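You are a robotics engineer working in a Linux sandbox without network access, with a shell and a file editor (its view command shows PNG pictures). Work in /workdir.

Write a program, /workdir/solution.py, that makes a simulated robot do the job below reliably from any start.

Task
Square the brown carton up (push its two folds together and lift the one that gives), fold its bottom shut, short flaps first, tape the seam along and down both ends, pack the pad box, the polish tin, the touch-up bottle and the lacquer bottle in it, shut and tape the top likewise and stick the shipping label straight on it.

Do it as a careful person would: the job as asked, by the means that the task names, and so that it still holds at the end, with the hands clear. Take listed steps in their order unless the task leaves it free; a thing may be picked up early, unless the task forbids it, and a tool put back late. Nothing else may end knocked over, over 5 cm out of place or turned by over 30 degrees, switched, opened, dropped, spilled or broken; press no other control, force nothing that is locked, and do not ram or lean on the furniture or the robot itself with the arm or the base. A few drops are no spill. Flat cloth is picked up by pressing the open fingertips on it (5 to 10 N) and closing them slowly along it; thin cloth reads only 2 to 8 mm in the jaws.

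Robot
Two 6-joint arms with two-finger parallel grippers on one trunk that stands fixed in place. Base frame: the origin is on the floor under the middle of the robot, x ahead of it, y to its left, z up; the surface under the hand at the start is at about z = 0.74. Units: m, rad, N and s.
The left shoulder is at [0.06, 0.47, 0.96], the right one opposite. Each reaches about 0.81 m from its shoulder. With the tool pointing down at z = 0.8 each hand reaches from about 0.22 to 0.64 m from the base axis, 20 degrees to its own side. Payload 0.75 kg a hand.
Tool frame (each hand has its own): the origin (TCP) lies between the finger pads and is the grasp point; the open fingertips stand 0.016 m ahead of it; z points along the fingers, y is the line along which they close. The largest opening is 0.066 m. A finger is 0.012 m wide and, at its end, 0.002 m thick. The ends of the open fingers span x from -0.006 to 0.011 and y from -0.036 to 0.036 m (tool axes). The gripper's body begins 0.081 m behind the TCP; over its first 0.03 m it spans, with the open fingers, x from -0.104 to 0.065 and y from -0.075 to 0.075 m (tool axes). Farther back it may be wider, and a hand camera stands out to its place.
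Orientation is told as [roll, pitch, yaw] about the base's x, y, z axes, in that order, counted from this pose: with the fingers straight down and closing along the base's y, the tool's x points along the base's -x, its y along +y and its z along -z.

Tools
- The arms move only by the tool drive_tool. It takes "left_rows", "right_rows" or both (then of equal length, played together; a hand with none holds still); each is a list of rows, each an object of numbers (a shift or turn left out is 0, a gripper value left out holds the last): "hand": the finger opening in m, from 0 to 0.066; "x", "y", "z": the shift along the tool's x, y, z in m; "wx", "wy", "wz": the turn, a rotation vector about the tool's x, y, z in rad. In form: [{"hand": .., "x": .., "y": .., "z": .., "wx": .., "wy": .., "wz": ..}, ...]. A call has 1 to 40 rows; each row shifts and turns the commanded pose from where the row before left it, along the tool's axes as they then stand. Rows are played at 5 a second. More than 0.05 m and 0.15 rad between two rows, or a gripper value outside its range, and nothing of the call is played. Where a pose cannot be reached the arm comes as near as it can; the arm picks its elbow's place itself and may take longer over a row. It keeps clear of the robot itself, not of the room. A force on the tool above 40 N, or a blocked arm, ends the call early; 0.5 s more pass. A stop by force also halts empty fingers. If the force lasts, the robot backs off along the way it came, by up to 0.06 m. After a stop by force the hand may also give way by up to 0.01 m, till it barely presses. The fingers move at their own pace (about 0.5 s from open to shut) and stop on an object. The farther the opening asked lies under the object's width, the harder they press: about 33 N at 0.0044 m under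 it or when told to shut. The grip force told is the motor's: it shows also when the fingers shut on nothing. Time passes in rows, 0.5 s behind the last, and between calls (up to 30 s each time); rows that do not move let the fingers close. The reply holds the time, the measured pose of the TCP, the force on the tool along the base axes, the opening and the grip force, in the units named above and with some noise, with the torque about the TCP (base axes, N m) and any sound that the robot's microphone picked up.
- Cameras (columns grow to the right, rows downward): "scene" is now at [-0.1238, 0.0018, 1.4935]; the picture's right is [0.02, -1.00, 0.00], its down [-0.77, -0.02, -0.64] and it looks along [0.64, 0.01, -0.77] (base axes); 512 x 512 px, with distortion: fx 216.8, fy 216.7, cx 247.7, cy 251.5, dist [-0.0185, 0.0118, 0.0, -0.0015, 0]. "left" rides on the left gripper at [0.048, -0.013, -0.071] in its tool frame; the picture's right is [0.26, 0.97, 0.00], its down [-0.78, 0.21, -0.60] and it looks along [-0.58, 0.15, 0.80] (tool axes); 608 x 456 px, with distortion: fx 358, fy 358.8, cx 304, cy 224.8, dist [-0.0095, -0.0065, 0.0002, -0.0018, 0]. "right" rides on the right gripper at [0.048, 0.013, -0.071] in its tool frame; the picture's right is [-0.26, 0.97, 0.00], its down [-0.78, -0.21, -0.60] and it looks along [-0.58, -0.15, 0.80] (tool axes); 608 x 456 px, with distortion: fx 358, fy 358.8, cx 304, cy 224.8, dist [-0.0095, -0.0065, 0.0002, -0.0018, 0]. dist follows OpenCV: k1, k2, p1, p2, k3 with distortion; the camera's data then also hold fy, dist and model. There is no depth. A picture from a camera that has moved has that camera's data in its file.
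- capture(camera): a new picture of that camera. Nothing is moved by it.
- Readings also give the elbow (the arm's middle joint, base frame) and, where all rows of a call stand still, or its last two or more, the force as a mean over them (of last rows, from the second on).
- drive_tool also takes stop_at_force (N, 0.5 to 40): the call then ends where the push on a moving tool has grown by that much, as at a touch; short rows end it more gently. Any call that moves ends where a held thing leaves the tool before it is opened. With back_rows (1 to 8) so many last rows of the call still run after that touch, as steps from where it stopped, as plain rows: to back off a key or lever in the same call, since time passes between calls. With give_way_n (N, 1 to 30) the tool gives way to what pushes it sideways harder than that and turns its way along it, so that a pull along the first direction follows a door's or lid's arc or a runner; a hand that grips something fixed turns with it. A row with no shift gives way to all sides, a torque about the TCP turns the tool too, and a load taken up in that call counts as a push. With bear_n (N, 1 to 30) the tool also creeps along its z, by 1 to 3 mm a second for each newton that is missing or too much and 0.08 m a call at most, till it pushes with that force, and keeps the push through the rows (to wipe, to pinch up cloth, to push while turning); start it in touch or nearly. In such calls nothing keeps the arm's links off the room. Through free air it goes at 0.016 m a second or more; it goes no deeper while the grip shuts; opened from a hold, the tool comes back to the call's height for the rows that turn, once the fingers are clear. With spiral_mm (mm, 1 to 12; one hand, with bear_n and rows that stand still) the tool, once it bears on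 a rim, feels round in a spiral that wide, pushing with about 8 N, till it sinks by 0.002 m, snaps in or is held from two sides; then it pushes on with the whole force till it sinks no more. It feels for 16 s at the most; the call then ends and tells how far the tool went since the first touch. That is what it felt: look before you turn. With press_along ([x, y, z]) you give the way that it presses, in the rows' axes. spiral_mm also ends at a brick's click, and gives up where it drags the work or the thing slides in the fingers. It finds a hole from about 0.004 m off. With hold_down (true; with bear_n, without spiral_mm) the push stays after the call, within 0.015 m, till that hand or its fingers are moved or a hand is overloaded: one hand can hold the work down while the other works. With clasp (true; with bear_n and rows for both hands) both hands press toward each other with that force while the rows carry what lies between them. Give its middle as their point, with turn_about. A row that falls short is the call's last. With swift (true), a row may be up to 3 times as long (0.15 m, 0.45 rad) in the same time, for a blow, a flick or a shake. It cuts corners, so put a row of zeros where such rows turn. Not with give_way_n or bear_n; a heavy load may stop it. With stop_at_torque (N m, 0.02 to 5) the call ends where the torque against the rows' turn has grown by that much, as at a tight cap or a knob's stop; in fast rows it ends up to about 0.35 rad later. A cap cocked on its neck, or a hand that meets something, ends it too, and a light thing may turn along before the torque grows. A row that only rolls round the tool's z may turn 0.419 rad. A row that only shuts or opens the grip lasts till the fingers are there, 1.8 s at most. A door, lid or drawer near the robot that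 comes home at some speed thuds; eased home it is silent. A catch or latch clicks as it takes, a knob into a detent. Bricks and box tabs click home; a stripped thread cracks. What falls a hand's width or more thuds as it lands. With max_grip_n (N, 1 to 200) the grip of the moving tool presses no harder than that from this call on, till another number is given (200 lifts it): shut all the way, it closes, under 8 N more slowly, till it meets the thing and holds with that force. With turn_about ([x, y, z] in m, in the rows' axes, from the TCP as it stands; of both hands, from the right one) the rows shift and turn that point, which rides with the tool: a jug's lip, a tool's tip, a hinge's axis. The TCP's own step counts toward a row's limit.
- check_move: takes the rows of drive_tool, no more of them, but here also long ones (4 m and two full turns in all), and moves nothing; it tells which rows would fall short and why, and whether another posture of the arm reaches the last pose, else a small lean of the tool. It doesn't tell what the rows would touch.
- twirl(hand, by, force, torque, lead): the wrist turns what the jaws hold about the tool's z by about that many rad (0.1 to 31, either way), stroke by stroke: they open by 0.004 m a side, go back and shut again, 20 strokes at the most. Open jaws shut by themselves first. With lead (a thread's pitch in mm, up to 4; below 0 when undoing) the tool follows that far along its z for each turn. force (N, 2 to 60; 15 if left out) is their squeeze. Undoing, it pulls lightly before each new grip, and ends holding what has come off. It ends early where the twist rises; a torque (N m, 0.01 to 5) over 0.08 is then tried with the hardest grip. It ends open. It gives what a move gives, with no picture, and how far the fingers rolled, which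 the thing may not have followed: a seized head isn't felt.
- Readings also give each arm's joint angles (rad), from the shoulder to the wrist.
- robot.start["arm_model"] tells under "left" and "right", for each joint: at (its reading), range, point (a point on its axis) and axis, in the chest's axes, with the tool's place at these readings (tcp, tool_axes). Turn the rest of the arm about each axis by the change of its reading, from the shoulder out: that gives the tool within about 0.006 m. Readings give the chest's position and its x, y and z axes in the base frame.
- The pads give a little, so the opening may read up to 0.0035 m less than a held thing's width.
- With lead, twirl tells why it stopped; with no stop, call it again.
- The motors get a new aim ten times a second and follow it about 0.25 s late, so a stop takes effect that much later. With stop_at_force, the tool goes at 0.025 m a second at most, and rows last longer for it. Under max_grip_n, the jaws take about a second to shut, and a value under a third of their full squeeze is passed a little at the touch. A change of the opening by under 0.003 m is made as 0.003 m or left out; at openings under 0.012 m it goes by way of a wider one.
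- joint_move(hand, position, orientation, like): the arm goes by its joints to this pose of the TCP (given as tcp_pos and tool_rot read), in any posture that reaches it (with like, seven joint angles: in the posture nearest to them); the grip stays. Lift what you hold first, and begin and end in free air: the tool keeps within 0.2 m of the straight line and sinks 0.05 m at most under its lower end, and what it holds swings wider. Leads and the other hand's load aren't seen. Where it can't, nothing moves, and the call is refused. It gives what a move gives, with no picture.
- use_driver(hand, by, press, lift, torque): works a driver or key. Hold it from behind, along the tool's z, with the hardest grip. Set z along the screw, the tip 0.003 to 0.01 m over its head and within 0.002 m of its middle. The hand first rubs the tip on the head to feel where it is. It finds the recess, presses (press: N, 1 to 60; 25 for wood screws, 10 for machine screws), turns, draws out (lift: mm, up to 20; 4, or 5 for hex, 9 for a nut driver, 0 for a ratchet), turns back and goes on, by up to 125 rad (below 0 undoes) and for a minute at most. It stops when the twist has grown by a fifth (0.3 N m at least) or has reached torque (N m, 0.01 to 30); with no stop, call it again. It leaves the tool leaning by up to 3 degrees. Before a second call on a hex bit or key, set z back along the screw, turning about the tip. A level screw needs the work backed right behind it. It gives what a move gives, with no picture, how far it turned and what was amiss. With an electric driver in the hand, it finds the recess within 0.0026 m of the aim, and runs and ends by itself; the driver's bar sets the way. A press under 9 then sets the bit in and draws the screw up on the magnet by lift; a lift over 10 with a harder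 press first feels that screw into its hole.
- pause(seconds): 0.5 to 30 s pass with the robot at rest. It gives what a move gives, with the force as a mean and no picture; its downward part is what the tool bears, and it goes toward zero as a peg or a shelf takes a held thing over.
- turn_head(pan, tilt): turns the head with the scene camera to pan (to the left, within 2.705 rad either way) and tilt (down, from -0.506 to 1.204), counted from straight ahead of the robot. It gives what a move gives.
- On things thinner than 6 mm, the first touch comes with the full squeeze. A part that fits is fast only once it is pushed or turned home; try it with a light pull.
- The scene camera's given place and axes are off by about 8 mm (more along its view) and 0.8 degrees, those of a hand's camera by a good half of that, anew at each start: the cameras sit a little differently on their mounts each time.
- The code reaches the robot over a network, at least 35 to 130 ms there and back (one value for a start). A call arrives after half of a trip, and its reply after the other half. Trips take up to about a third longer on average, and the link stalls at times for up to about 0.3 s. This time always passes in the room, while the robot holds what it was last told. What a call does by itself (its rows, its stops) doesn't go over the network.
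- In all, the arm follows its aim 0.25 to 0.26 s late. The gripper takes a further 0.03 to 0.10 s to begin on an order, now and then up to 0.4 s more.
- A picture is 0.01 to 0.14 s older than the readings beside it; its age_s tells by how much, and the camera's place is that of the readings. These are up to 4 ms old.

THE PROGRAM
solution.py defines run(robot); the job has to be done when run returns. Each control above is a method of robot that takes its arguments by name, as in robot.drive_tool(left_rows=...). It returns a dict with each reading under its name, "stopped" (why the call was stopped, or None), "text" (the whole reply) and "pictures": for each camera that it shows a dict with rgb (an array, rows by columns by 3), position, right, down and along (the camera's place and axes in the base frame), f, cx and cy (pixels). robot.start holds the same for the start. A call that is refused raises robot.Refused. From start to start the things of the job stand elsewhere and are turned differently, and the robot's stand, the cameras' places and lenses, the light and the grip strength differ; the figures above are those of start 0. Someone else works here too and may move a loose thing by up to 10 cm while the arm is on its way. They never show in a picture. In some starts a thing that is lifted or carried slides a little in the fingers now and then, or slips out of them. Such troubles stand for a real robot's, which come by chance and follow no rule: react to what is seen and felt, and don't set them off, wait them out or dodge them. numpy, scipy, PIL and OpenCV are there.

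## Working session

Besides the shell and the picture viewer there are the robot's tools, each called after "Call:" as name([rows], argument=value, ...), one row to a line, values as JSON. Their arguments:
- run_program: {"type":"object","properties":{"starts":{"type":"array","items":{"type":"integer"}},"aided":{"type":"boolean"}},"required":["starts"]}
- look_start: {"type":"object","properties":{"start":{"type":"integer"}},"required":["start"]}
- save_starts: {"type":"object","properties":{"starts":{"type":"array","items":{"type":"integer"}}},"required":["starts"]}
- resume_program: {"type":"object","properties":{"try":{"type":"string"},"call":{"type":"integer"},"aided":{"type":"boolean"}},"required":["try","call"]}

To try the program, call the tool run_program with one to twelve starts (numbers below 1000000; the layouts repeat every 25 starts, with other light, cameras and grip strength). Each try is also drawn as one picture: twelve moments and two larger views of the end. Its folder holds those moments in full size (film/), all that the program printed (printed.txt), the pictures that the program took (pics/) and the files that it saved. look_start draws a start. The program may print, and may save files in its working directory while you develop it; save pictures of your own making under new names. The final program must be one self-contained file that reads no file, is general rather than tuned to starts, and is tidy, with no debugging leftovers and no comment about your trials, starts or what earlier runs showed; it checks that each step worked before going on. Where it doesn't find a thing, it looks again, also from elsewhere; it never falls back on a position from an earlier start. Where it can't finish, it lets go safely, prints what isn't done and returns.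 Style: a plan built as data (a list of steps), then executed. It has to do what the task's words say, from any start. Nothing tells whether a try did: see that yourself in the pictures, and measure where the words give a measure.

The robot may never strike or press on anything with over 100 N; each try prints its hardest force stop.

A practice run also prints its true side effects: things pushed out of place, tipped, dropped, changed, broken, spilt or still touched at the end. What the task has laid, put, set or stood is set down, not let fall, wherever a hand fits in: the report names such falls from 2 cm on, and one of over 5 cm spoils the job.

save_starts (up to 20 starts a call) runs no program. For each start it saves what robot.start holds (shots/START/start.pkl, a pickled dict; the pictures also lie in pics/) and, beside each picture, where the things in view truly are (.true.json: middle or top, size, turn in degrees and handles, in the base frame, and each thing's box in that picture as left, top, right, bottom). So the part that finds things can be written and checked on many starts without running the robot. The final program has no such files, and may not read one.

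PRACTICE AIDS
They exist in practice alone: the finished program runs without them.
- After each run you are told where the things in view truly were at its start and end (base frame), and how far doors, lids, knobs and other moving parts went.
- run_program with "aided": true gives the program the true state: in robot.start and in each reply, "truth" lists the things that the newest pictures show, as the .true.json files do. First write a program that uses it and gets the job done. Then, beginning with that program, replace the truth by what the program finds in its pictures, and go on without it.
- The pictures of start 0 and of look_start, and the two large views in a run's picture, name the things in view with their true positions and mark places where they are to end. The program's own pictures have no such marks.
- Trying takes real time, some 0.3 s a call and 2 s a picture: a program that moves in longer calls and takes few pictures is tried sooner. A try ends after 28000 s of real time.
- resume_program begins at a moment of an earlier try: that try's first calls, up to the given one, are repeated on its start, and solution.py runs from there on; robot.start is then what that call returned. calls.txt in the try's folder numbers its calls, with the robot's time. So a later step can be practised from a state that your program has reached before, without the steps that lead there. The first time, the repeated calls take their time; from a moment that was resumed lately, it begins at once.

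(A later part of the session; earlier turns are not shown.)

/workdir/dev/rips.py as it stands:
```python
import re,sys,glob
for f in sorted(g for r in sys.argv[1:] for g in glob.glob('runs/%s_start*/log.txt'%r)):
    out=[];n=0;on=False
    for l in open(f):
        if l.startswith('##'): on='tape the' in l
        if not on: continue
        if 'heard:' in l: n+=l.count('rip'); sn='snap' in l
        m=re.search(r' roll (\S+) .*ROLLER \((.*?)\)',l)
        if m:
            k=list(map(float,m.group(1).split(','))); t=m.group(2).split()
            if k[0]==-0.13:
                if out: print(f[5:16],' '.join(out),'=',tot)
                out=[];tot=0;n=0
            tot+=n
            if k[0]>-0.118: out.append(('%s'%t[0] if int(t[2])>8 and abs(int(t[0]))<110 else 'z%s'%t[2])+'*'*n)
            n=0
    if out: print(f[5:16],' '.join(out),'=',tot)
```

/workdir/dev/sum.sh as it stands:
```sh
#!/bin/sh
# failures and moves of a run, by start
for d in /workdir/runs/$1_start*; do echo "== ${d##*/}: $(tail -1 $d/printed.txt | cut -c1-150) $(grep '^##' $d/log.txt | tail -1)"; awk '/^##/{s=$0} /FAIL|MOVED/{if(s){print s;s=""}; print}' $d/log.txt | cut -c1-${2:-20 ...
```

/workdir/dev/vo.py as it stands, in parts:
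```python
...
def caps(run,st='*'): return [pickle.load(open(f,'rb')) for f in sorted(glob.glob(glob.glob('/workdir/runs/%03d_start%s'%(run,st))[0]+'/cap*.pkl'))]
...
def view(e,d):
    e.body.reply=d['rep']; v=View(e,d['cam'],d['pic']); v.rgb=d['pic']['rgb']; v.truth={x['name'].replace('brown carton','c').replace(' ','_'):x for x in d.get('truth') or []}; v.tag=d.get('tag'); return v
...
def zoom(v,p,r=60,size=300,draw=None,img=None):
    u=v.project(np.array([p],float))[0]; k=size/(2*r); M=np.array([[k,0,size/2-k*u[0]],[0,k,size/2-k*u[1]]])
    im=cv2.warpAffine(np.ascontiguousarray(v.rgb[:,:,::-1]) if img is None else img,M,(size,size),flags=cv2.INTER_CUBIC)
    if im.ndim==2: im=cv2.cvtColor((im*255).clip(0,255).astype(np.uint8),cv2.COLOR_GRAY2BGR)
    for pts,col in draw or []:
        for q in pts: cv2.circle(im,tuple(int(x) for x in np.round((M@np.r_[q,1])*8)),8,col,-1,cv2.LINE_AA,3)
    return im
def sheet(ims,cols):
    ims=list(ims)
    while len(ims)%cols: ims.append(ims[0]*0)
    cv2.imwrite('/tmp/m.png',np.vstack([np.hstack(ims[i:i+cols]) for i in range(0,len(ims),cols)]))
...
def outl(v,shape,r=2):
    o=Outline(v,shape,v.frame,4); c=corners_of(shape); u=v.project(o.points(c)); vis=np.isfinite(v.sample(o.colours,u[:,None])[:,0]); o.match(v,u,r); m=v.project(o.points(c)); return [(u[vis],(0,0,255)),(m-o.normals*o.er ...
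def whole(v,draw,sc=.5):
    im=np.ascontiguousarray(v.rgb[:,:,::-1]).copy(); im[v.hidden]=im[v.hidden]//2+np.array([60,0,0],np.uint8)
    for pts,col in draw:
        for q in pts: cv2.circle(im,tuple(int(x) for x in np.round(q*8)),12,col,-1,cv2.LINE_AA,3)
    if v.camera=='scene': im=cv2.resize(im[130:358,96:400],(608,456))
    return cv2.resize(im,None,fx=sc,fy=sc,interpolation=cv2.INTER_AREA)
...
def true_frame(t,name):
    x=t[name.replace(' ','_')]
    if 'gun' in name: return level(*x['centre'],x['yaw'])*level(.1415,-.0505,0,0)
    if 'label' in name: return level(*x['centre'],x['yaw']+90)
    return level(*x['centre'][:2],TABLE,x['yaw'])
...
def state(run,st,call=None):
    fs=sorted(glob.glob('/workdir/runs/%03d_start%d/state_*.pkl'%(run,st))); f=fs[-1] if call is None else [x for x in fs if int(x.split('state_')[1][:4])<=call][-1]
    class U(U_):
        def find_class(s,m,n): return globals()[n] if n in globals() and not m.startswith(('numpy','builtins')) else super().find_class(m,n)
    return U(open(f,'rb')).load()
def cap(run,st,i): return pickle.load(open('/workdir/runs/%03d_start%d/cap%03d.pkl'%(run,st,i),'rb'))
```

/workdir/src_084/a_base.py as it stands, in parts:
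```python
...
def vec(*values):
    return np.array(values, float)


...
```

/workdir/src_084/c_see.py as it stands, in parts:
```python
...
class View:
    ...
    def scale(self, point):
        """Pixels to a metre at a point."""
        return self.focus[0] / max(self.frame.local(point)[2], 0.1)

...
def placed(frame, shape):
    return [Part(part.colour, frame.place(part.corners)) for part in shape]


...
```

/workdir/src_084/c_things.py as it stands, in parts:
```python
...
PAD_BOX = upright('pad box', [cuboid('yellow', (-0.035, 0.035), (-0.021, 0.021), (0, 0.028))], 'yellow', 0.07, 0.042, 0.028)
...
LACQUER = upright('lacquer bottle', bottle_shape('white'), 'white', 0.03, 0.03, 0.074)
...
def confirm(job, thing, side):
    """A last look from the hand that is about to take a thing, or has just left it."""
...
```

```bash
cd /workdir
dev/sum.sh 084 170; python dev/rips.py 084
```

```text
== 084_start10: Not done: set the goods aside ## set the goods aside #128 c40 t=222
## set the goods aside #128 c40 t=222
   FAIL #157 c43 stopped in row 1 (right hand): the held thing left the tool; the commanded pose is now the measured one @ set_goods_aside>carry>carry>set_good>travel
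   FAIL check #161 c43
   FAIL #222 c55 stopped in row 8 (right hand): the held thing left the tool; the commanded pose is now the measured one @ set_goods_aside>carry>carry>set_good>travel
   FAIL check #226 c55
   FAIL #331 c90 the lacquer bottle is not to be seen @ set_goods_aside>find
   FAIL check #333 c90
   FAIL #437 c125 the lacquer bottle is not to be seen @ set_goods_aside>find
   FAIL check #439 c125
   FAIL #540 c160 the lacquer bottle is not to be seen @ set_goods_aside>find
   FAIL check #542 c160
== 084_start12: done ## end #892 c237 t=1774
## set the goods aside #126 c40 t=210
   MOVED #128-129 polish_tin [0.44, -0.283, 0.753] 48.0 -> [0.506, -0.248, 0.753] 49.0 tilt 0 travel<pick_good<carry
   FAIL #131 c41 the polish tin is not where it was @ set_goods_aside>carry>carry>pick_good>confirm
   FAIL check #133 c41
   FAIL #235 c56 the pad box is not where it was @ set_goods_aside>carry>carry>confirm
   FAIL check #237 c56
## square the carton up #244 c58 t=405
   MOVED #247-254 c [0.331, 0.038, 0.742] -86.0 -> [0.362, -0.066, 0.742] -92.0 tilt 0 watch<look_at_carton<look_at_carton
## stick the label on #826 c220 t=1644
   MOVED #855-856 shipping_label [0.618, 0.186, 0.815] -90.0 -> [0.62, 0.185, 0.821] -90.0 tilt 0 grip<peel_label<stick_label
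== 084_start14: done ## end #911 c242 t=1728
## square the carton up #207 c48 t=353
   MOVED #210-217 c [0.363, 0.095, 0.742] -90.0 -> [0.361, -0.048, 0.742] -91.0 tilt 0 watch<look_at_carton<look_at_carton
   FAIL #242 c60 the fold does not give @ square_carton
   FAIL check #249 c63
   FAIL #273 c69 the fold does not give @ square_carton
   FAIL check #280 c72
## stick the label on #847 c225 t=1604
   MOVED #873-874 shipping_label [0.576, 0.19, 0.815] -90.0 -> [0.577, 0.19, 0.821] -90.0 tilt 0 grip<peel_label<stick_label
== 084_start15: Not done: set the goods aside ## set the goods aside #128 c40 t=226
## set the goods aside #128 c40 t=226
   FAIL #140 c41 stopped in row 4 (right hand): the held thing left the tool; the commanded pose is now the measured one @ set_goods_aside>carry>carry>set_good>travel
   FAIL check #144 c41
   FAIL #252 c76 the lacquer bottle is not to be seen @ set_goods_aside>find
   FAIL check #254 c76
   FAIL #358 c111 the lacquer bottle is not to be seen @ set_goods_aside>find
   FAIL check #360 c111
   FAIL #464 c146 the lacquer bottle is not to be seen @ set_goods_aside>find
   FAIL check #466 c146
   FAIL #513 c162 a hand fell short @ set_goods_aside>find>locate>inspect>peer>go>travel
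   FAIL check #517 c162
== 084_start19: done ## end #887 c228 t=1707
## square the carton up #229 c50 t=385
   MOVED #106-242 c [0.412, 0.171, 0.742] -104.0 -> [0.365, -0.037, 0.742] -93.0 tilt 0 watch<look_at_carton<look_at_carton
## stick the label on #823 c211 t=1582
   MOVED #850-851 shipping_label [0.644, 0.273, 0.815] -83.0 -> [0.646, 0.272, 0.821] -83.0 tilt 0 grip<peel_label<stick_label
== 084_start20: Not done: set the goods aside ## set the goods aside #130 c40 t=226
## set the goods aside #130 c40 t=226
   MOVED #130-131 polish_tin [0.479, -0.303, 0.753] 114.0 -> [0.537, -0.248, 0.753] 112.0 tilt 0 travel<pick_good<carry
   FAIL #133 c41 the polish tin is not where it was @ set_goods_aside>carry>carry>pick_good>confirm
   FAIL check #135 c41
   FAIL #180 c51 the lacquer bottle is not where it was @ set_goods_aside>carry>carry>pick_good>confirm
   FAIL check #182 c51
   FAIL #192 c54 the lacquer bottle is not where it was @ set_goods_aside>carry>carry>pick_good>confirm
   FAIL check #194 c54
   FAIL #203 c57 the lacquer bottle is not where it was @ set_goods_aside>carry>carry>pick_good>confirm
   FAIL check #205 c57
   FAIL #214 c60 the lacquer bottle is not where it was @ set_goods_aside>carry>carry>pick_good>confirm
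   FAIL check #216 c60
== 084_start21: done ## end #853 c223 t=1653
## square the carton up #213 c48 t=359
   MOVED #100-229 c [0.325, 0.157, 0.742] -61.0 -> [0.372, -0.043, 0.742] -90.0 tilt 0 watch<look_at_carton<look_at_carton
## stick the label on #789 c206 t=1528
   MOVED #817-818 shipping_label [0.572, 0.223, 0.815] -82.0 -> [0.573, 0.223, 0.821] -82.0 tilt 0 grip<peel_label<stick_label
== 084_start23: done ## end #907 c234 t=1816
## square the carton up #230 c50 t=410
   MOVED #99-241 c [0.363, 0.145, 0.742] -90.0 -> [0.368, -0.034, 0.742] -94.0 tilt 0 watch<look_at_carton<look_at_carton
## pack the polish tin #576 c155 t=1129
   FAIL #600 c161 a hand fell short @ pack>travel
   FAIL check #617 c163
## stick the label on #844 c217 t=1689
   MOVED #870-871 shipping_label [0.576, 0.24, 0.815] -90.0 -> [0.577, 0.24, 0.821] -90.0 tilt 0 grip<peel_label<stick_label
== 084_start3: done ## end #928 c237 t=1790
## square the carton up #273 c54 t=476
   MOVED #119-297 c [0.418, 0.171, 0.742] -76.0 -> [0.36, -0.045, 0.742] -89.0 tilt 0 watch<look_at_carton<look_at_carton
## stick the label on #864 c220 t=1664
   MOVED #891-892 shipping_label [0.603, 0.339, 0.815] -78.0 -> [0.604, 0.339, 0.821] -78.0 tilt 0 grip<peel_label<stick_label
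== 084_start4: done ## end #887 c231 t=1681
## square the carton up #237 c50 t=397
   MOVED #103-249 c [0.421, 0.178, 0.742] -88.0 -> [0.373, -0.026, 0.742] -88.0 tilt 0 watch<look_at_carton<look_at_carton
   MOVED #253-261 c [0.373, -0.026, 0.742] -88.0 -> [0.358, -0.039, 0.742] -89.0 tilt 0 watch<look_at_carton<look_at_carton
## fold the top's long flaps #735 c196 t=1378
   MOVED #745-746 touch-up_bottle [0.312, 0.033, 0.781] 159.0 -> [0.309, 0.036, 0.781] 160.0 tilt 0 sweep<bend_flaps<fold_long_flaps
## stick the label on #825 c214 t=1562
   MOVED #851-852 shipping_label [0.643, 0.222, 0.815] -72.0 -> [0.644, 0.223, 0.821] -72.0 tilt 0 grip<peel_label<stick_label
== 084_start6: done ## end #848 c225 t=1630
## square the carton up #208 c48 t=339
   MOVED #85-223 c [0.295, 0.073, 0.742] -77.0 -> [0.365, -0.044, 0.742] -92.0 tilt 0 watch<look_at_carton<look_at_carton
## stick the label on #787 c208 t=1505
   MOVED #812-813 shipping_label [0.537, 0.104, 0.815] -78.0 -> [0.538, 0.104, 0.821] -78.0 tilt 0 grip<peel_label<stick_label
== 084_start8: Not done: fold the bottom's short flaps ## fold the bottom's short flaps #417 c121 t=738
## set the goods aside #126 c40 t=204
   FAIL #145 c42 the pad box is not where it was @ set_goods_aside>carry>carry>confirm
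   FAIL check #147 c42
## square the carton up #231 c52 t=389
   MOVED #103-242 c [0.363, 0.145, 0.742] -90.0 -> [0.37, -0.047, 0.742] -92.0 tilt 0 watch<look_at_carton<look_at_carton
## spread the bottom's long flaps #321 c79 t=568
   MOVED #342-343 c [0.314, 0.044, 0.862] -139.0 -> [0.317, 0.04, 0.865] -139.0 tilt 93 wait<bend_flaps<flare_long_flaps
   FAIL check #349 c91
   FAIL check #364 c97
   MOVED #364-365 c [0.334, 0.026, 0.861] -141.0 -> [0.339, 0.015, 0.861] -142.0 tilt 90 travel<approach<approach_carton
## fold the bottom's short flaps #417 c121 t=738
   FAIL #452 c139 the left hand cannot reach @ fold_short_flaps>bend_flaps>approach_carton>approach>travel>track_to
   FAIL check #459 c142
   FAIL #492 c160 the left hand cannot reach @ fold_short_flaps>bend_flaps>approach_carton>approach>travel>track_to
   FAIL check #499 c163
   FAIL #534 c181 the left hand cannot reach @ fold_short_flaps>bend_flaps>approach_carton>approach>travel>track_to
   FAIL check #541 c184
   FAIL #576 c202 the left hand cannot reach @ fold_short_flaps>bend_flaps>approach_carton>approach>travel>track_to
   FAIL check #583 c205
084_start12 z-46* z-11* z-4 -80* -80 -77 -67 -31** -17 -15 -21 -19 -17 -15* -20 13** 27* 58** 81* z-7* z-25* z-47* z24 = 15
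084_start12 z-43 z-43* z-46 z-12* z1 -77* -81* -82 -85 -76* -33** -13** 14* 28* 59** 82* z-4 z-16* z-47* z28* = 17
084_start14 z-40 z-36* z-45* z-9* z2 -81* -82 -85* -74 -33** -9* 16* 33* 65** 85** z-7 z-14* z-38* z31* = 17
084_start14 z-40* z-13* z-4 -76* -78 -86* -88 -80* -37* -14** 8* 33** 55* 85** z-7 z-19* z-43* z28 = 16
084_start19 z-44 z-39* z-49* z-11* z-4 -79* -91 -73* -40** -13* 9** 28* 59** 84* z-7* z-18* z-43* z31 = 17
084_start19 z-41* z-16* z-3 -81* -82 -82 -85 -77* -33** -12** 12* 28* 57** 84* z-5* z-17* z-43* z27 = 16
084_start21 z-44* z-8* z-4 -81* -82* -84 -84 -78* -35** -18* 12** 23* 57** 81* z-7* z-18* z-42* z31 = 17
084_start21 z-43* z-13* z-2 -81* -81* -83 -85 -80* -36** -17* 5** 31* 55** 80* z-8* z-21* z-42* z24 = 17
084_start23 z-42 z-40* z-48 z-11* z0 -82* -83 -84 -85 -76* -32** -15** 10* 30* 58** 82* z-5 z-14* z-41* z31 = 15
084_start23 z-43* z-14* z-5 -84* -85 -86 -84 -74* -36* -18* 6** 28* 53** 80* z-9* z-23* z-44* z26** = 17
084_start3/ z-44* z-5* z-1 -78* -79 -79 -83* -72* -34* -14** 13* 26* 59* 80* z-7* z-24* z-51* z26 = 15
084_start3/ z-42 z-38* z-43* z-18 z-2* z-16*** z1 -79* -84* -87 -71* -35** -12** 7* 26* 57** 79* z-8 z-24* z-51* z26* = 21
084_start4/ z-41* z-10* z-1 -78* -78 -82* -74* -31*** -13* 11* 30* 57** 81* z-8* z-15* z-45* z28 = 17
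084_start4/ z-40* z-11* z3 -87* -85 -86 -68 -37** -14** 15* 27* 60** 82* z-6* z-16* z-42* z27 = 15
084_start6/ z-44 z-45* z-45 z-11 z-10 z-12*** z-3 -79* -87* -90 -71* -34** -15* 7** 32* 55** 83* z-7* z-20* z-46* z27 = 19
084_start6/ z-42* z-15* z2 -79* -79 -81 -82* -73* -32* -16* 14** 25* 60** 78* z-8* z-26* z-47* z24* = 17
```

```bash
cd /workdir && awk '/## set the goods/{p=1} p' runs/084_start10/log.txt | cut -c1-220 | head -48; echo; awk '/## set the goods/{p=1} p' runs/084_start15/log.txt | cut -c1-220 | head -28; sed -n 136,142p runs/084_start15/calls.txt | cut -c1-250
```

```text
## set the goods aside #128 c40 t=222
   carry pad box right lean 7 (395 -124 740) -> (500 -490 740)
   meas #131 c41 confirm<pick_good pad box sup 0.98 seen 120 (394 -124 740) y0 err (-2 0 0) y0.1 tilt 0
   meas #145 c42 confirm<carry pad box sup 0.99 seen 118 (500 -491 740) y-162 err (4 1 0) y-0.2 tilt 0
   carry touch-up bottle right lean 9 (576 -299 740) -> (410 -550 740)
   meas #148 c43 confirm<pick_good touch-up bottle sup 0.84 seen 104 (577 -298 740) y0 err (2 3 0) y0.0 tilt 0
   > #157 stopped in row 1 (right hand): the held thing left the tool; the commanded pose is now the measured one | travel<set_good
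   FAIL #157 c43 stopped in row 1 (right hand): the held thing left the tool; the commanded pose is now the measured one @ set_goods_aside>carry>carry>set_good>travel
   LET GO #157 c43 t=272
   FAIL check #161 c43
   meas #167 c45 inspect<locate touch-up bottle sup 0.14 seen 140 None guess off (25 -45 3) tilt 90
   hunt #174 c48 touch-up bottle (530 -227) y0 | true (551 -255 737) y26
   meas #180 c50 inspect<locate touch-up bottle sup 0.12 seen 136 None guess off (-21 28 3) tilt 90
   hunt #180 c50 touch-up bottle (557 -288) y108 (229 -11) y-96 (338 -116) y168 | true (551 -255 737) y26
   meas #186 c52 inspect<locate touch-up bottle sup 0.58 seen 154 (568 -285 755) y115 err (17 -30 18) y0.0 tilt 90
   carry touch-up bottle right lean 50 (568 -285 755) -> (410 -550 740)
   meas #190 c53 confirm<pick_good touch-up bottle sup 0.73 seen 119 (567 -285 755) y115 err (16 -30 18) y0.0 tilt 90
   meas #207 c54 confirm<carry touch-up bottle sup 0.72 seen 88 (411 -553 740) y2 err (5 -2 0) y0.0 tilt 0
   carry lacquer bottle right lean 9 (536 -129 740) -> (500 -610 740)
   meas #213 c55 confirm<pick_good lacquer bottle sup 0.76 seen 101 (536 -129 740) y0 err (-1 3 0) y0.0 tilt 0
   > #222 stopped in row 8 (right hand): the held thing left the tool; the commanded pose is now the measured one | travel<set_good
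   FAIL #222 c55 stopped in row 8 (right hand): the held thing left the tool; the commanded pose is now the measured one @ set_goods_aside>carry>carry>set_good>travel
   LET GO #222 c55 t=378
   FAIL check #226 c55
   meas #232 c57 inspect<locate lacquer bottle sup 0.14 seen 134 None guess off (-39 -14 3) tilt 90
   hunt #239 c60 lacquer bottle (699 -18) y0 (224 356) y0 (201 162) y0 | true (625 -281 737) y56
   meas #246 c62 inspect<locate lacquer bottle sup 0.21 seen 133 None guess off (74 263 3) tilt 90
   meas #252 c64 inspect<locate lacquer bottle sup 0.09 seen 109 None guess off (-400 637 3) tilt 90
   hunt #252 c64 lacquer bottle (565 375) y-72 (720 134) y96 (566 -515) y119 | true (625 -281 737) y56
   meas #258 c66 inspect<locate lacquer bottle sup 0.12 seen 156 None guess off (-60 656 18) tilt 90
   meas #265 c68 inspect<locate lacquer bottle sup 0.22 seen 147 None guess off (95 415 18) tilt 90
   hunt #272 c71 lacquer bottle (699 -81) y0 (693 -30) y0 (590 -273) y0 | true (625 -281 737) y56
   meas #278 c73 inspect<locate lacquer bottle sup 0.15 seen 134 None guess off (74 200 3) tilt 90
   meas #284 c75 inspect<locate lacquer bottle sup 0.09 seen 136 None guess off (68 251 3) tilt 90
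   hunt #284 c75 lacquer bottle (190 -424) y96 (619 -248) y-59 (186 -392) y-84 | true (625 -281 737) y56
   meas #290 c77 inspect<locate lacquer bottle sup 0.37 seen 41 None guess off (-435 -143 18) tilt 90
   meas #296 c79 inspect<locate lacquer bottle sup 0.41 seen 160 None guess off (-6 33 18) tilt 90
   hunt #303 c82 lacquer bottle (699 -30) y0 (539 310) y0 (738 159) y0 | true (625 -281 737) y56
   meas #311 c84 inspect<locate lacquer bottle sup 0.18 seen 136 None guess off (74 251 3) tilt 90
   meas #317 c86 inspect<locate lacquer bottle sup 0.11 seen 138 None guess off (-86 591 3) tilt 90
   hunt #317 c86 lacquer bottle (621 302) y132 (297 114) y168 (746 142) y119 | true (625 -281 737) y56
   meas #323 c88 inspect<locate lacquer bottle sup 0.11 seen 163 None guess off (-4 583 18) tilt 90
   meas #331 c90 inspect<locate lacquer bottle sup 0.09 seen 154 None guess off (-328 395 18) tilt 90
   FAIL #331 c90 the lacquer bottle is not to be seen @ set_goods_aside>find
   LET GO #331 c90 t=575
   FAIL check #333 c90
   meas #339 c92 inspect<locate lacquer bottle sup 0.18 seen 131 None guess off (-39 -14 3) tilt 90
   hunt #346 c95 lacquer bottle (201 -61) y0 (201 42) y0 (493 -21) y0 | true (625 -281 737) y56

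## set the goods aside #128 c40 t=226
   carry lacquer bottle right lean 9 (488 -179 740) -> (500 -490 740)
   meas #131 c41 confirm<pick_good lacquer bottle sup 0.74 seen 96 (488 -179 740) y0 err (4 4 0) y0.0 tilt 0
   > #140 stopped in row 4 (right hand): the held thing left the tool; the commanded pose is now the measured one | travel<set_good
   FAIL #140 c41 stopped in row 4 (right hand): the held thing left the tool; the commanded pose is now the measured one @ set_goods_aside>carry>carry>set_good>travel
   LET GO #140 c41 t=246
   FAIL check #144 c41
   meas #150 c43 inspect<locate lacquer bottle sup 0.09 seen 128 None guess off (-62 -54 5) tilt 90
   hunt #157 c46 lacquer bottle (201 321) y0 (201 230) y0 (602 -164) y0 | true (574 -197 735) y145
   meas #163 c48 inspect<locate lacquer bottle sup 0.16 seen 49 None guess off (-373 518 5) tilt 90
   meas #169 c50 inspect<locate lacquer bottle sup 0.08 seen 89 None guess off (-373 427 5) tilt 90
   hunt #169 c50 lacquer bottle (651 -146) y-168 (620 -217) y119 (744 -37) y0 | true (574 -197 735) y145
   meas #175 c52 inspect<locate lacquer bottle sup 0.14 seen 151 None guess off (77 51 20) tilt 90
   meas #181 c54 inspect<locate lacquer bottle sup 0.15 seen 152 None guess off (46 -20 20) tilt 90
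   hunt #188 c57 lacquer bottle (536 4) y0 (747 21) y0 (747 -42) y0 | true (574 -197 735) y145
   meas #194 c59 inspect<locate lacquer bottle sup 0.12 seen 130 None guess off (-38 201 17) tilt 90
   meas #203 c61 inspect<locate lacquer bottle sup 0.10 seen 130 None guess off (173 218 5) tilt 90
   hunt #203 c61 lacquer bottle (618 -156) y-144 (524 -25) y-48 (732 201) y-24 | true (574 -197 735) y145
   meas #213 c63 inspect<locate lacquer bottle sup 0.25 seen 153 None guess off (44 41 20) tilt 90
   meas #219 c65 inspect<locate lacquer bottle sup 0.06 seen 145 None guess off (-50 172 32) tilt 90
   hunt #226 c68 lacquer bottle (750 -39) y0 (539 -24) y0 (198 102) y0 | true (574 -197 735) y145
   meas #233 c70 inspect<locate lacquer bottle sup 0.17 seen 134 None guess off (176 158 5) tilt 90
   meas #239 c72 inspect<locate lacquer bottle sup 0.13 seen 126 None guess off (-35 173 5) tilt 90
   hunt #239 c72 lacquer bottle (559 -214) y59 (636 380) y-59 (326 403) y0 | true (574 -197 735) y145
   meas #246 c74 inspect<locate lacquer bottle sup 0.23 seen 151 None guess off (-15 -17 20) tilt 90
   meas #252 c76 inspect<locate lacquer bottle sup 0.09 seen 162 None guess off (62 577 20) tilt 90
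   FAIL #252 c76 the lacquer bottle is not to be seen @ set_goods_aside>find
   LET GO #252 c76 t=454
136 238.3 s drive_tool
137 241.3 s drive_tool
138 242.4 s pause
139 244.6 s drive_tool
140 246.5 s drive_tool
141 247.3 s joint_move
142 248.1 s joint_move
```

```bash
cd /workdir && cat dev/vo.py | head -60; cat dev/mont.py; ls runs/084_start10/state*
```

```text
# offline vision harness: exec after src
import glob,pickle,sys,time,os
for f in sorted(glob.glob('/workdir/src/*.py')): exec(compile(open(f).read(),f,'exec'))
np.set_printoptions(suppress=True,linewidth=200,precision=4)
def caps(run,st='*'): return [pickle.load(open(f,'rb')) for f in sorted(glob.glob(glob.glob('/workdir/runs/%03d_start%s'%(run,st))[0]+'/cap*.pkl'))]
def startof(n): return pickle.load(open('/workdir/shots/%d/start.pkl'%n,'rb'))
class R_: pass
def eyes_for(n):
    r=R_(); r.start=startof(n); return Eyes(Body(r))
def view(e,d):
    e.body.reply=d['rep']; v=View(e,d['cam'],d['pic']); v.rgb=d['pic']['rgb']; v.truth={x['name'].replace('brown carton','c').replace(' ','_'):x for x in d.get('truth') or []}; v.tag=d.get('tag'); return v
def shot(n):
    e=eyes_for(n); s=e.body.reply; import json
    t=json.load(open(glob.glob('/workdir/shots/%d/pics/*scene.true.json'%n)[0]))
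    return e,view(e,dict(rep=s,cam='scene',pic=s['pictures']['scene'],truth=t if isinstance(t,list) else t['things']))
def zoom(v,p,r=60,size=300,draw=None,img=None):
    u=v.project(np.array([p],float))[0]; k=size/(2*r); M=np.array([[k,0,size/2-k*u[0]],[0,k,size/2-k*u[1]]])
    im=cv2.warpAffine(np.ascontiguousarray(v.rgb[:,:,::-1]) if img is None else img,M,(size,size),flags=cv2.INTER_CUBIC)
    if im.ndim==2: im=cv2.cvtColor((im*255).clip(0,255).astype(np.uint8),cv2.COLOR_GRAY2BGR)
    for pts,col in draw or []:
        for q in pts: cv2.circle(im,tuple(int(x) for x in np.round((M@np.r_[q,1])*8)),8,col,-1,cv2.LINE_AA,3)
    return im
def sheet(ims,cols):
    ims=list(ims)
    while len(ims)%cols: ims.append(ims[0]*0)
    cv2.imwrite('/tmp/m.png',np.vstack([np.hstack(ims[i:i+cols]) for i in range(0,len(ims),cols)]))
def true_flat(vs):
    t={}
    for v in vs: t.update(v.truth)
    a,c=(vec(*t[k]['centre']) for k in ('c_back_bottom_flap','c_back_top_flap')); yaw=azimuth_of(c-a)
    y2=t['c_inside']['yaw']+90; yaw=y2+np.clip(wrap(yaw-y2),-.5,.5)
    ps=[vec(*t[k]['centre'])+heading(yaw+90)*d for k,d in (('c_back_wall',.1399),('c_left_wall',-.030),('c',0),('c_back_top_flap',.1399),('c_back_bottom_flap',.1399)) if k in t]
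    p=np.mean(ps,0); return level(p[0],p[1],TABLE,yaw)
def outl(v,shape,r=2):
    o=Outline(v,shape,v.frame,4); c=corners_of(shape); u=v.project(o.points(c)); vis=np.isfinite(v.sample(o.colours,u[:,None])[:,0]); o.match(v,u,r); m=v.project(o.points(c)); return [(u[vis],(0,0,255)),(m-o.normals*o.errors(v,c,v.frame)[:,None],(0,255,0))]
def whole(v,draw,sc=.5):
    im=np.ascontiguousarray(v.rgb[:,:,::-1]).copy(); im[v.hidden]=im[v.hidden]//2+np.array([60,0,0],np.uint8)
    for pts,col in draw:
        for q in pts: cv2.circle(im,tuple(int(x) for x in np.round(q*8)),12,col,-1,cv2.LINE_AA,3)
    if v.camera=='scene': im=cv2.resize(im[130:358,96:400],(608,456))
    return cv2.resize(im,None,fx=sc,fy=sc,interpolation=cv2.INTER_AREA)
def rectify(v,frame,xs,ys,res,grid=.01):
    X,Y=np.meshgrid(np.arange(*xs,res),np.arange(ys[1],ys[0],-res)); u=v.project(frame.place(np.stack([X,Y,0*X],-1))).astype(np.float32)
    im=cv2.remap(np.ascontiguousarray(v.rgb[:,:,::-1]),u,None,cv2.INTER_CUBIC)
    for x in np.arange(math.ceil(xs[0]/grid),xs[1]/grid):
        for y in np.arange(math.ceil(ys[0]/grid),ys[1]/grid): cv2.circle(im,(round((x*grid-xs[0])/res),round((ys[1]-y*grid)/res)),1,(255,0,0) if x==0 or y==0 else (0,200,255),-1)
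    return im
def calibrated(run,st):
    e=eyes_for(st); C=caps(run,st); vs=[view(e,d) for d in C]; cal=[v for v in vs if v.tag in('cal','first','second')]; f,r=e.calibrate(cal,FLAT.shape,true_flat(cal))
    for v in vs: v.align(e.errors)
    return e,vs
def true_frame(t,name):
    x=t[name.replace(' ','_')]
    if 'gun' in name: return level(*x['centre'],x['yaw'])*level(.1415,-.0505,0,0)
    if 'label' in name: return level(*x['centre'],x['yaw']+90)
    return level(*x['centre'][:2],TABLE,x['yaw'])
class U_(pickle.Unpickler):
    def persistent_load(s, n): return globals()[n]
def state(run,st,call=None):
    fs=sorted(glob.glob('/workdir/runs/%03d_start%d/state_*.pkl'%(run,st))); f=fs[-1] if call is None else [x for x in fs if int(x.split('state_')[1][:4])<=call][-1]
import sys,pickle,glob,cv2,numpy as np
a=sys.argv[1].split(':')
run=glob.glob('/workdir/runs/%03d_start%s'%(int(a[0]),a[1] if len(a)>1 else '*'))[0]
sc=float(sys.argv[2]); cols=int(sys.argv[3])
fs=sorted(glob.glob(run+'/cap*.pkl'))
idx=[int(a) for a in sys.argv[4:]] or range(len(fs))
ims=[]
for i in idx:
    d=pickle.load(open(fs[i],'rb')); im=np.ascontiguousarray(d['pic']['rgb'][:,:,::-1])
    if d['cam']!='scene': im=cv2.rotate(im,cv2.ROTATE_180)
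    else: im=cv2.resize(im[130:358,96:400],(608,456),interpolation=cv2.INTER_CUBIC)
    im=cv2.resize(im,None,fx=sc,fy=sc,interpolation=cv2.INTER_AREA if sc<1 else cv2.INTER_CUBIC)
    cv2.putText(im,'%d %s %s'%(i,d['cam'][0],d['tag']),(4,14),0,0.45,(0,255,255),1); ims.append(im)
while len(ims)%cols: ims.append(ims[0]*0)
cv2.imwrite('/tmp/m.png',np.vstack([np.hstack(ims[i:i+cols]) for i in range(0,len(ims),cols)]))
runs/084_start10/state_0000_293000828.pkl
runs/084_start10/state_0082_299804206.pkl
runs/084_start10/state_0128_303903708.pkl
```

```bash
cd /workdir && sed -n 60,80p dev/vo.py; cat > /tmp/t2.py <<'EOF'
exec(open('/workdir/dev/vo.py').read())
ims=[]
for st,idx,p in ((10,(57,58,59,77,78),(.625,-.281,.755)),(15,(43,44,45,73,74),(.574,-.197,.755))):
    job=state(84,st); job=job[0] if isinstance(job,tuple) else job; C=caps(84,st)
    for i in idx:
        v=view(job.eyes,C[i]); r=0.075*v.scale(vec(*p)); ims.append(zoom(v,p,r,240))
sheet(ims,5)
EOF
python /tmp/t2.py
```

```text
    fs=sorted(glob.glob('/workdir/runs/%03d_start%d/state_*.pkl'%(run,st))); f=fs[-1] if call is None else [x for x in fs if int(x.split('state_')[1][:4])<=call][-1]
    class U(U_):
        def find_class(s,m,n): return globals()[n] if n in globals() and not m.startswith(('numpy','builtins')) else super().find_class(m,n)
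    return U(open(f,'rb')).load()
def cap(run,st,i): return pickle.load(open('/workdir/runs/%03d_start%d/cap%03d.pkl'%(run,st,i),'rb'))
```

View /tmp/m.png

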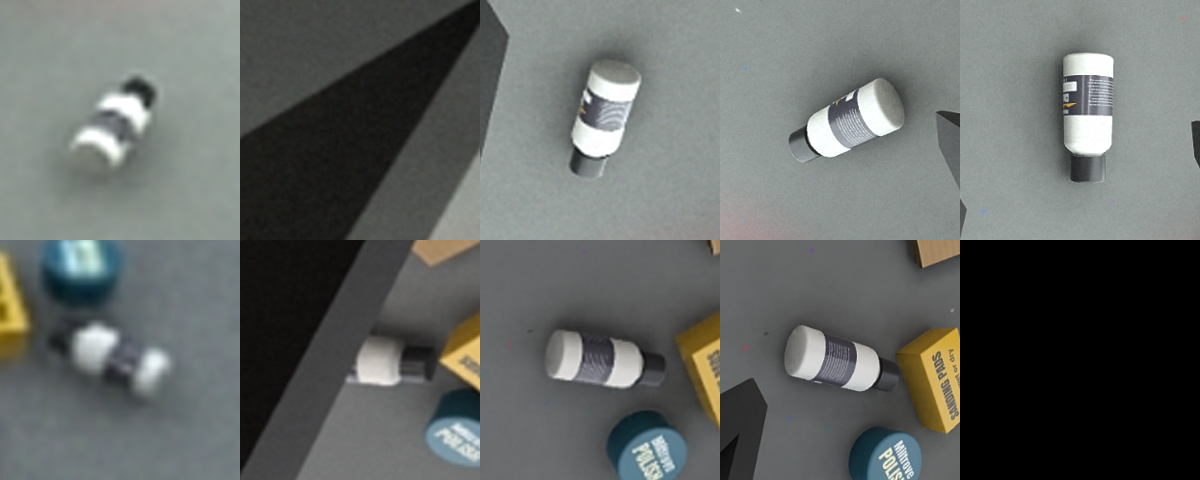

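```bash
cd /workdir && grep -h "meas" runs/084_start20/log.txt | sed -n 8,14p | cut -c1-150; grep -h "confirm<carry pad" runs/084_start{8,12}/log.txt | cut -c1-150; cat > /tmp/t2.py <<'EOF'
exec(open('/workdir/dev/vo.py').read())
ims=[]
for st,i,th,p in ((20,50,LACQUER,None),(20,53,LACQUER,None),(8,41,PAD_BOX,(.5,-.49)),(12,55,PAD_BOX,None)):
    job=state(84,st,130)[0]; v=view(job.eyes,cap(84,st,i)); t=true_frame(v.truth,th.name)
    ims.append(whole(v,outl(v,placed(t,th.shape),4),.66))
sheet(ims,2)
EOF
python /tmp/t2.py
```

```text
   meas #141 c43 inspect<locate polish tin sup 0.09 seen 93 None guess off (-54 -45 0) tilt 0
   meas #154 c48 inspect<locate polish tin sup 0.99 seen 100 (542 -238 740) y0 err (5 10 0) y0.0 tilt 0
   meas #158 c49 confirm<pick_good polish tin sup 0.96 seen 89 (543 -237 740) y0 err (6 11 0) y0.0 tilt 0
   meas #177 c50 confirm<carry polish tin sup 0.95 seen 88 (501 -491 740) y-92 err (4 8 0) y0.0 tilt 0
   meas #180 c51 confirm<pick_good lacquer bottle sup 0.31 seen 98 None guess off (4 9 0) tilt 0
   meas #189 c53 inspect<locate lacquer bottle sup 0.70 seen 133 (516 -173 740) y0 err (5 9 0) y0.0 tilt 0
   meas #192 c54 confirm<pick_good lacquer bottle sup 0.31 seen 93 None guess off (5 9 0) tilt 0
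   meas #145 c42 confirm<carry pad box sup 0.40 seen 72 None guess off (5 6 0) tilt 0
   meas #235 c56 confirm<carry pad box sup 0.28 seen 88 None guess off (11 11 0) tilt 0
```

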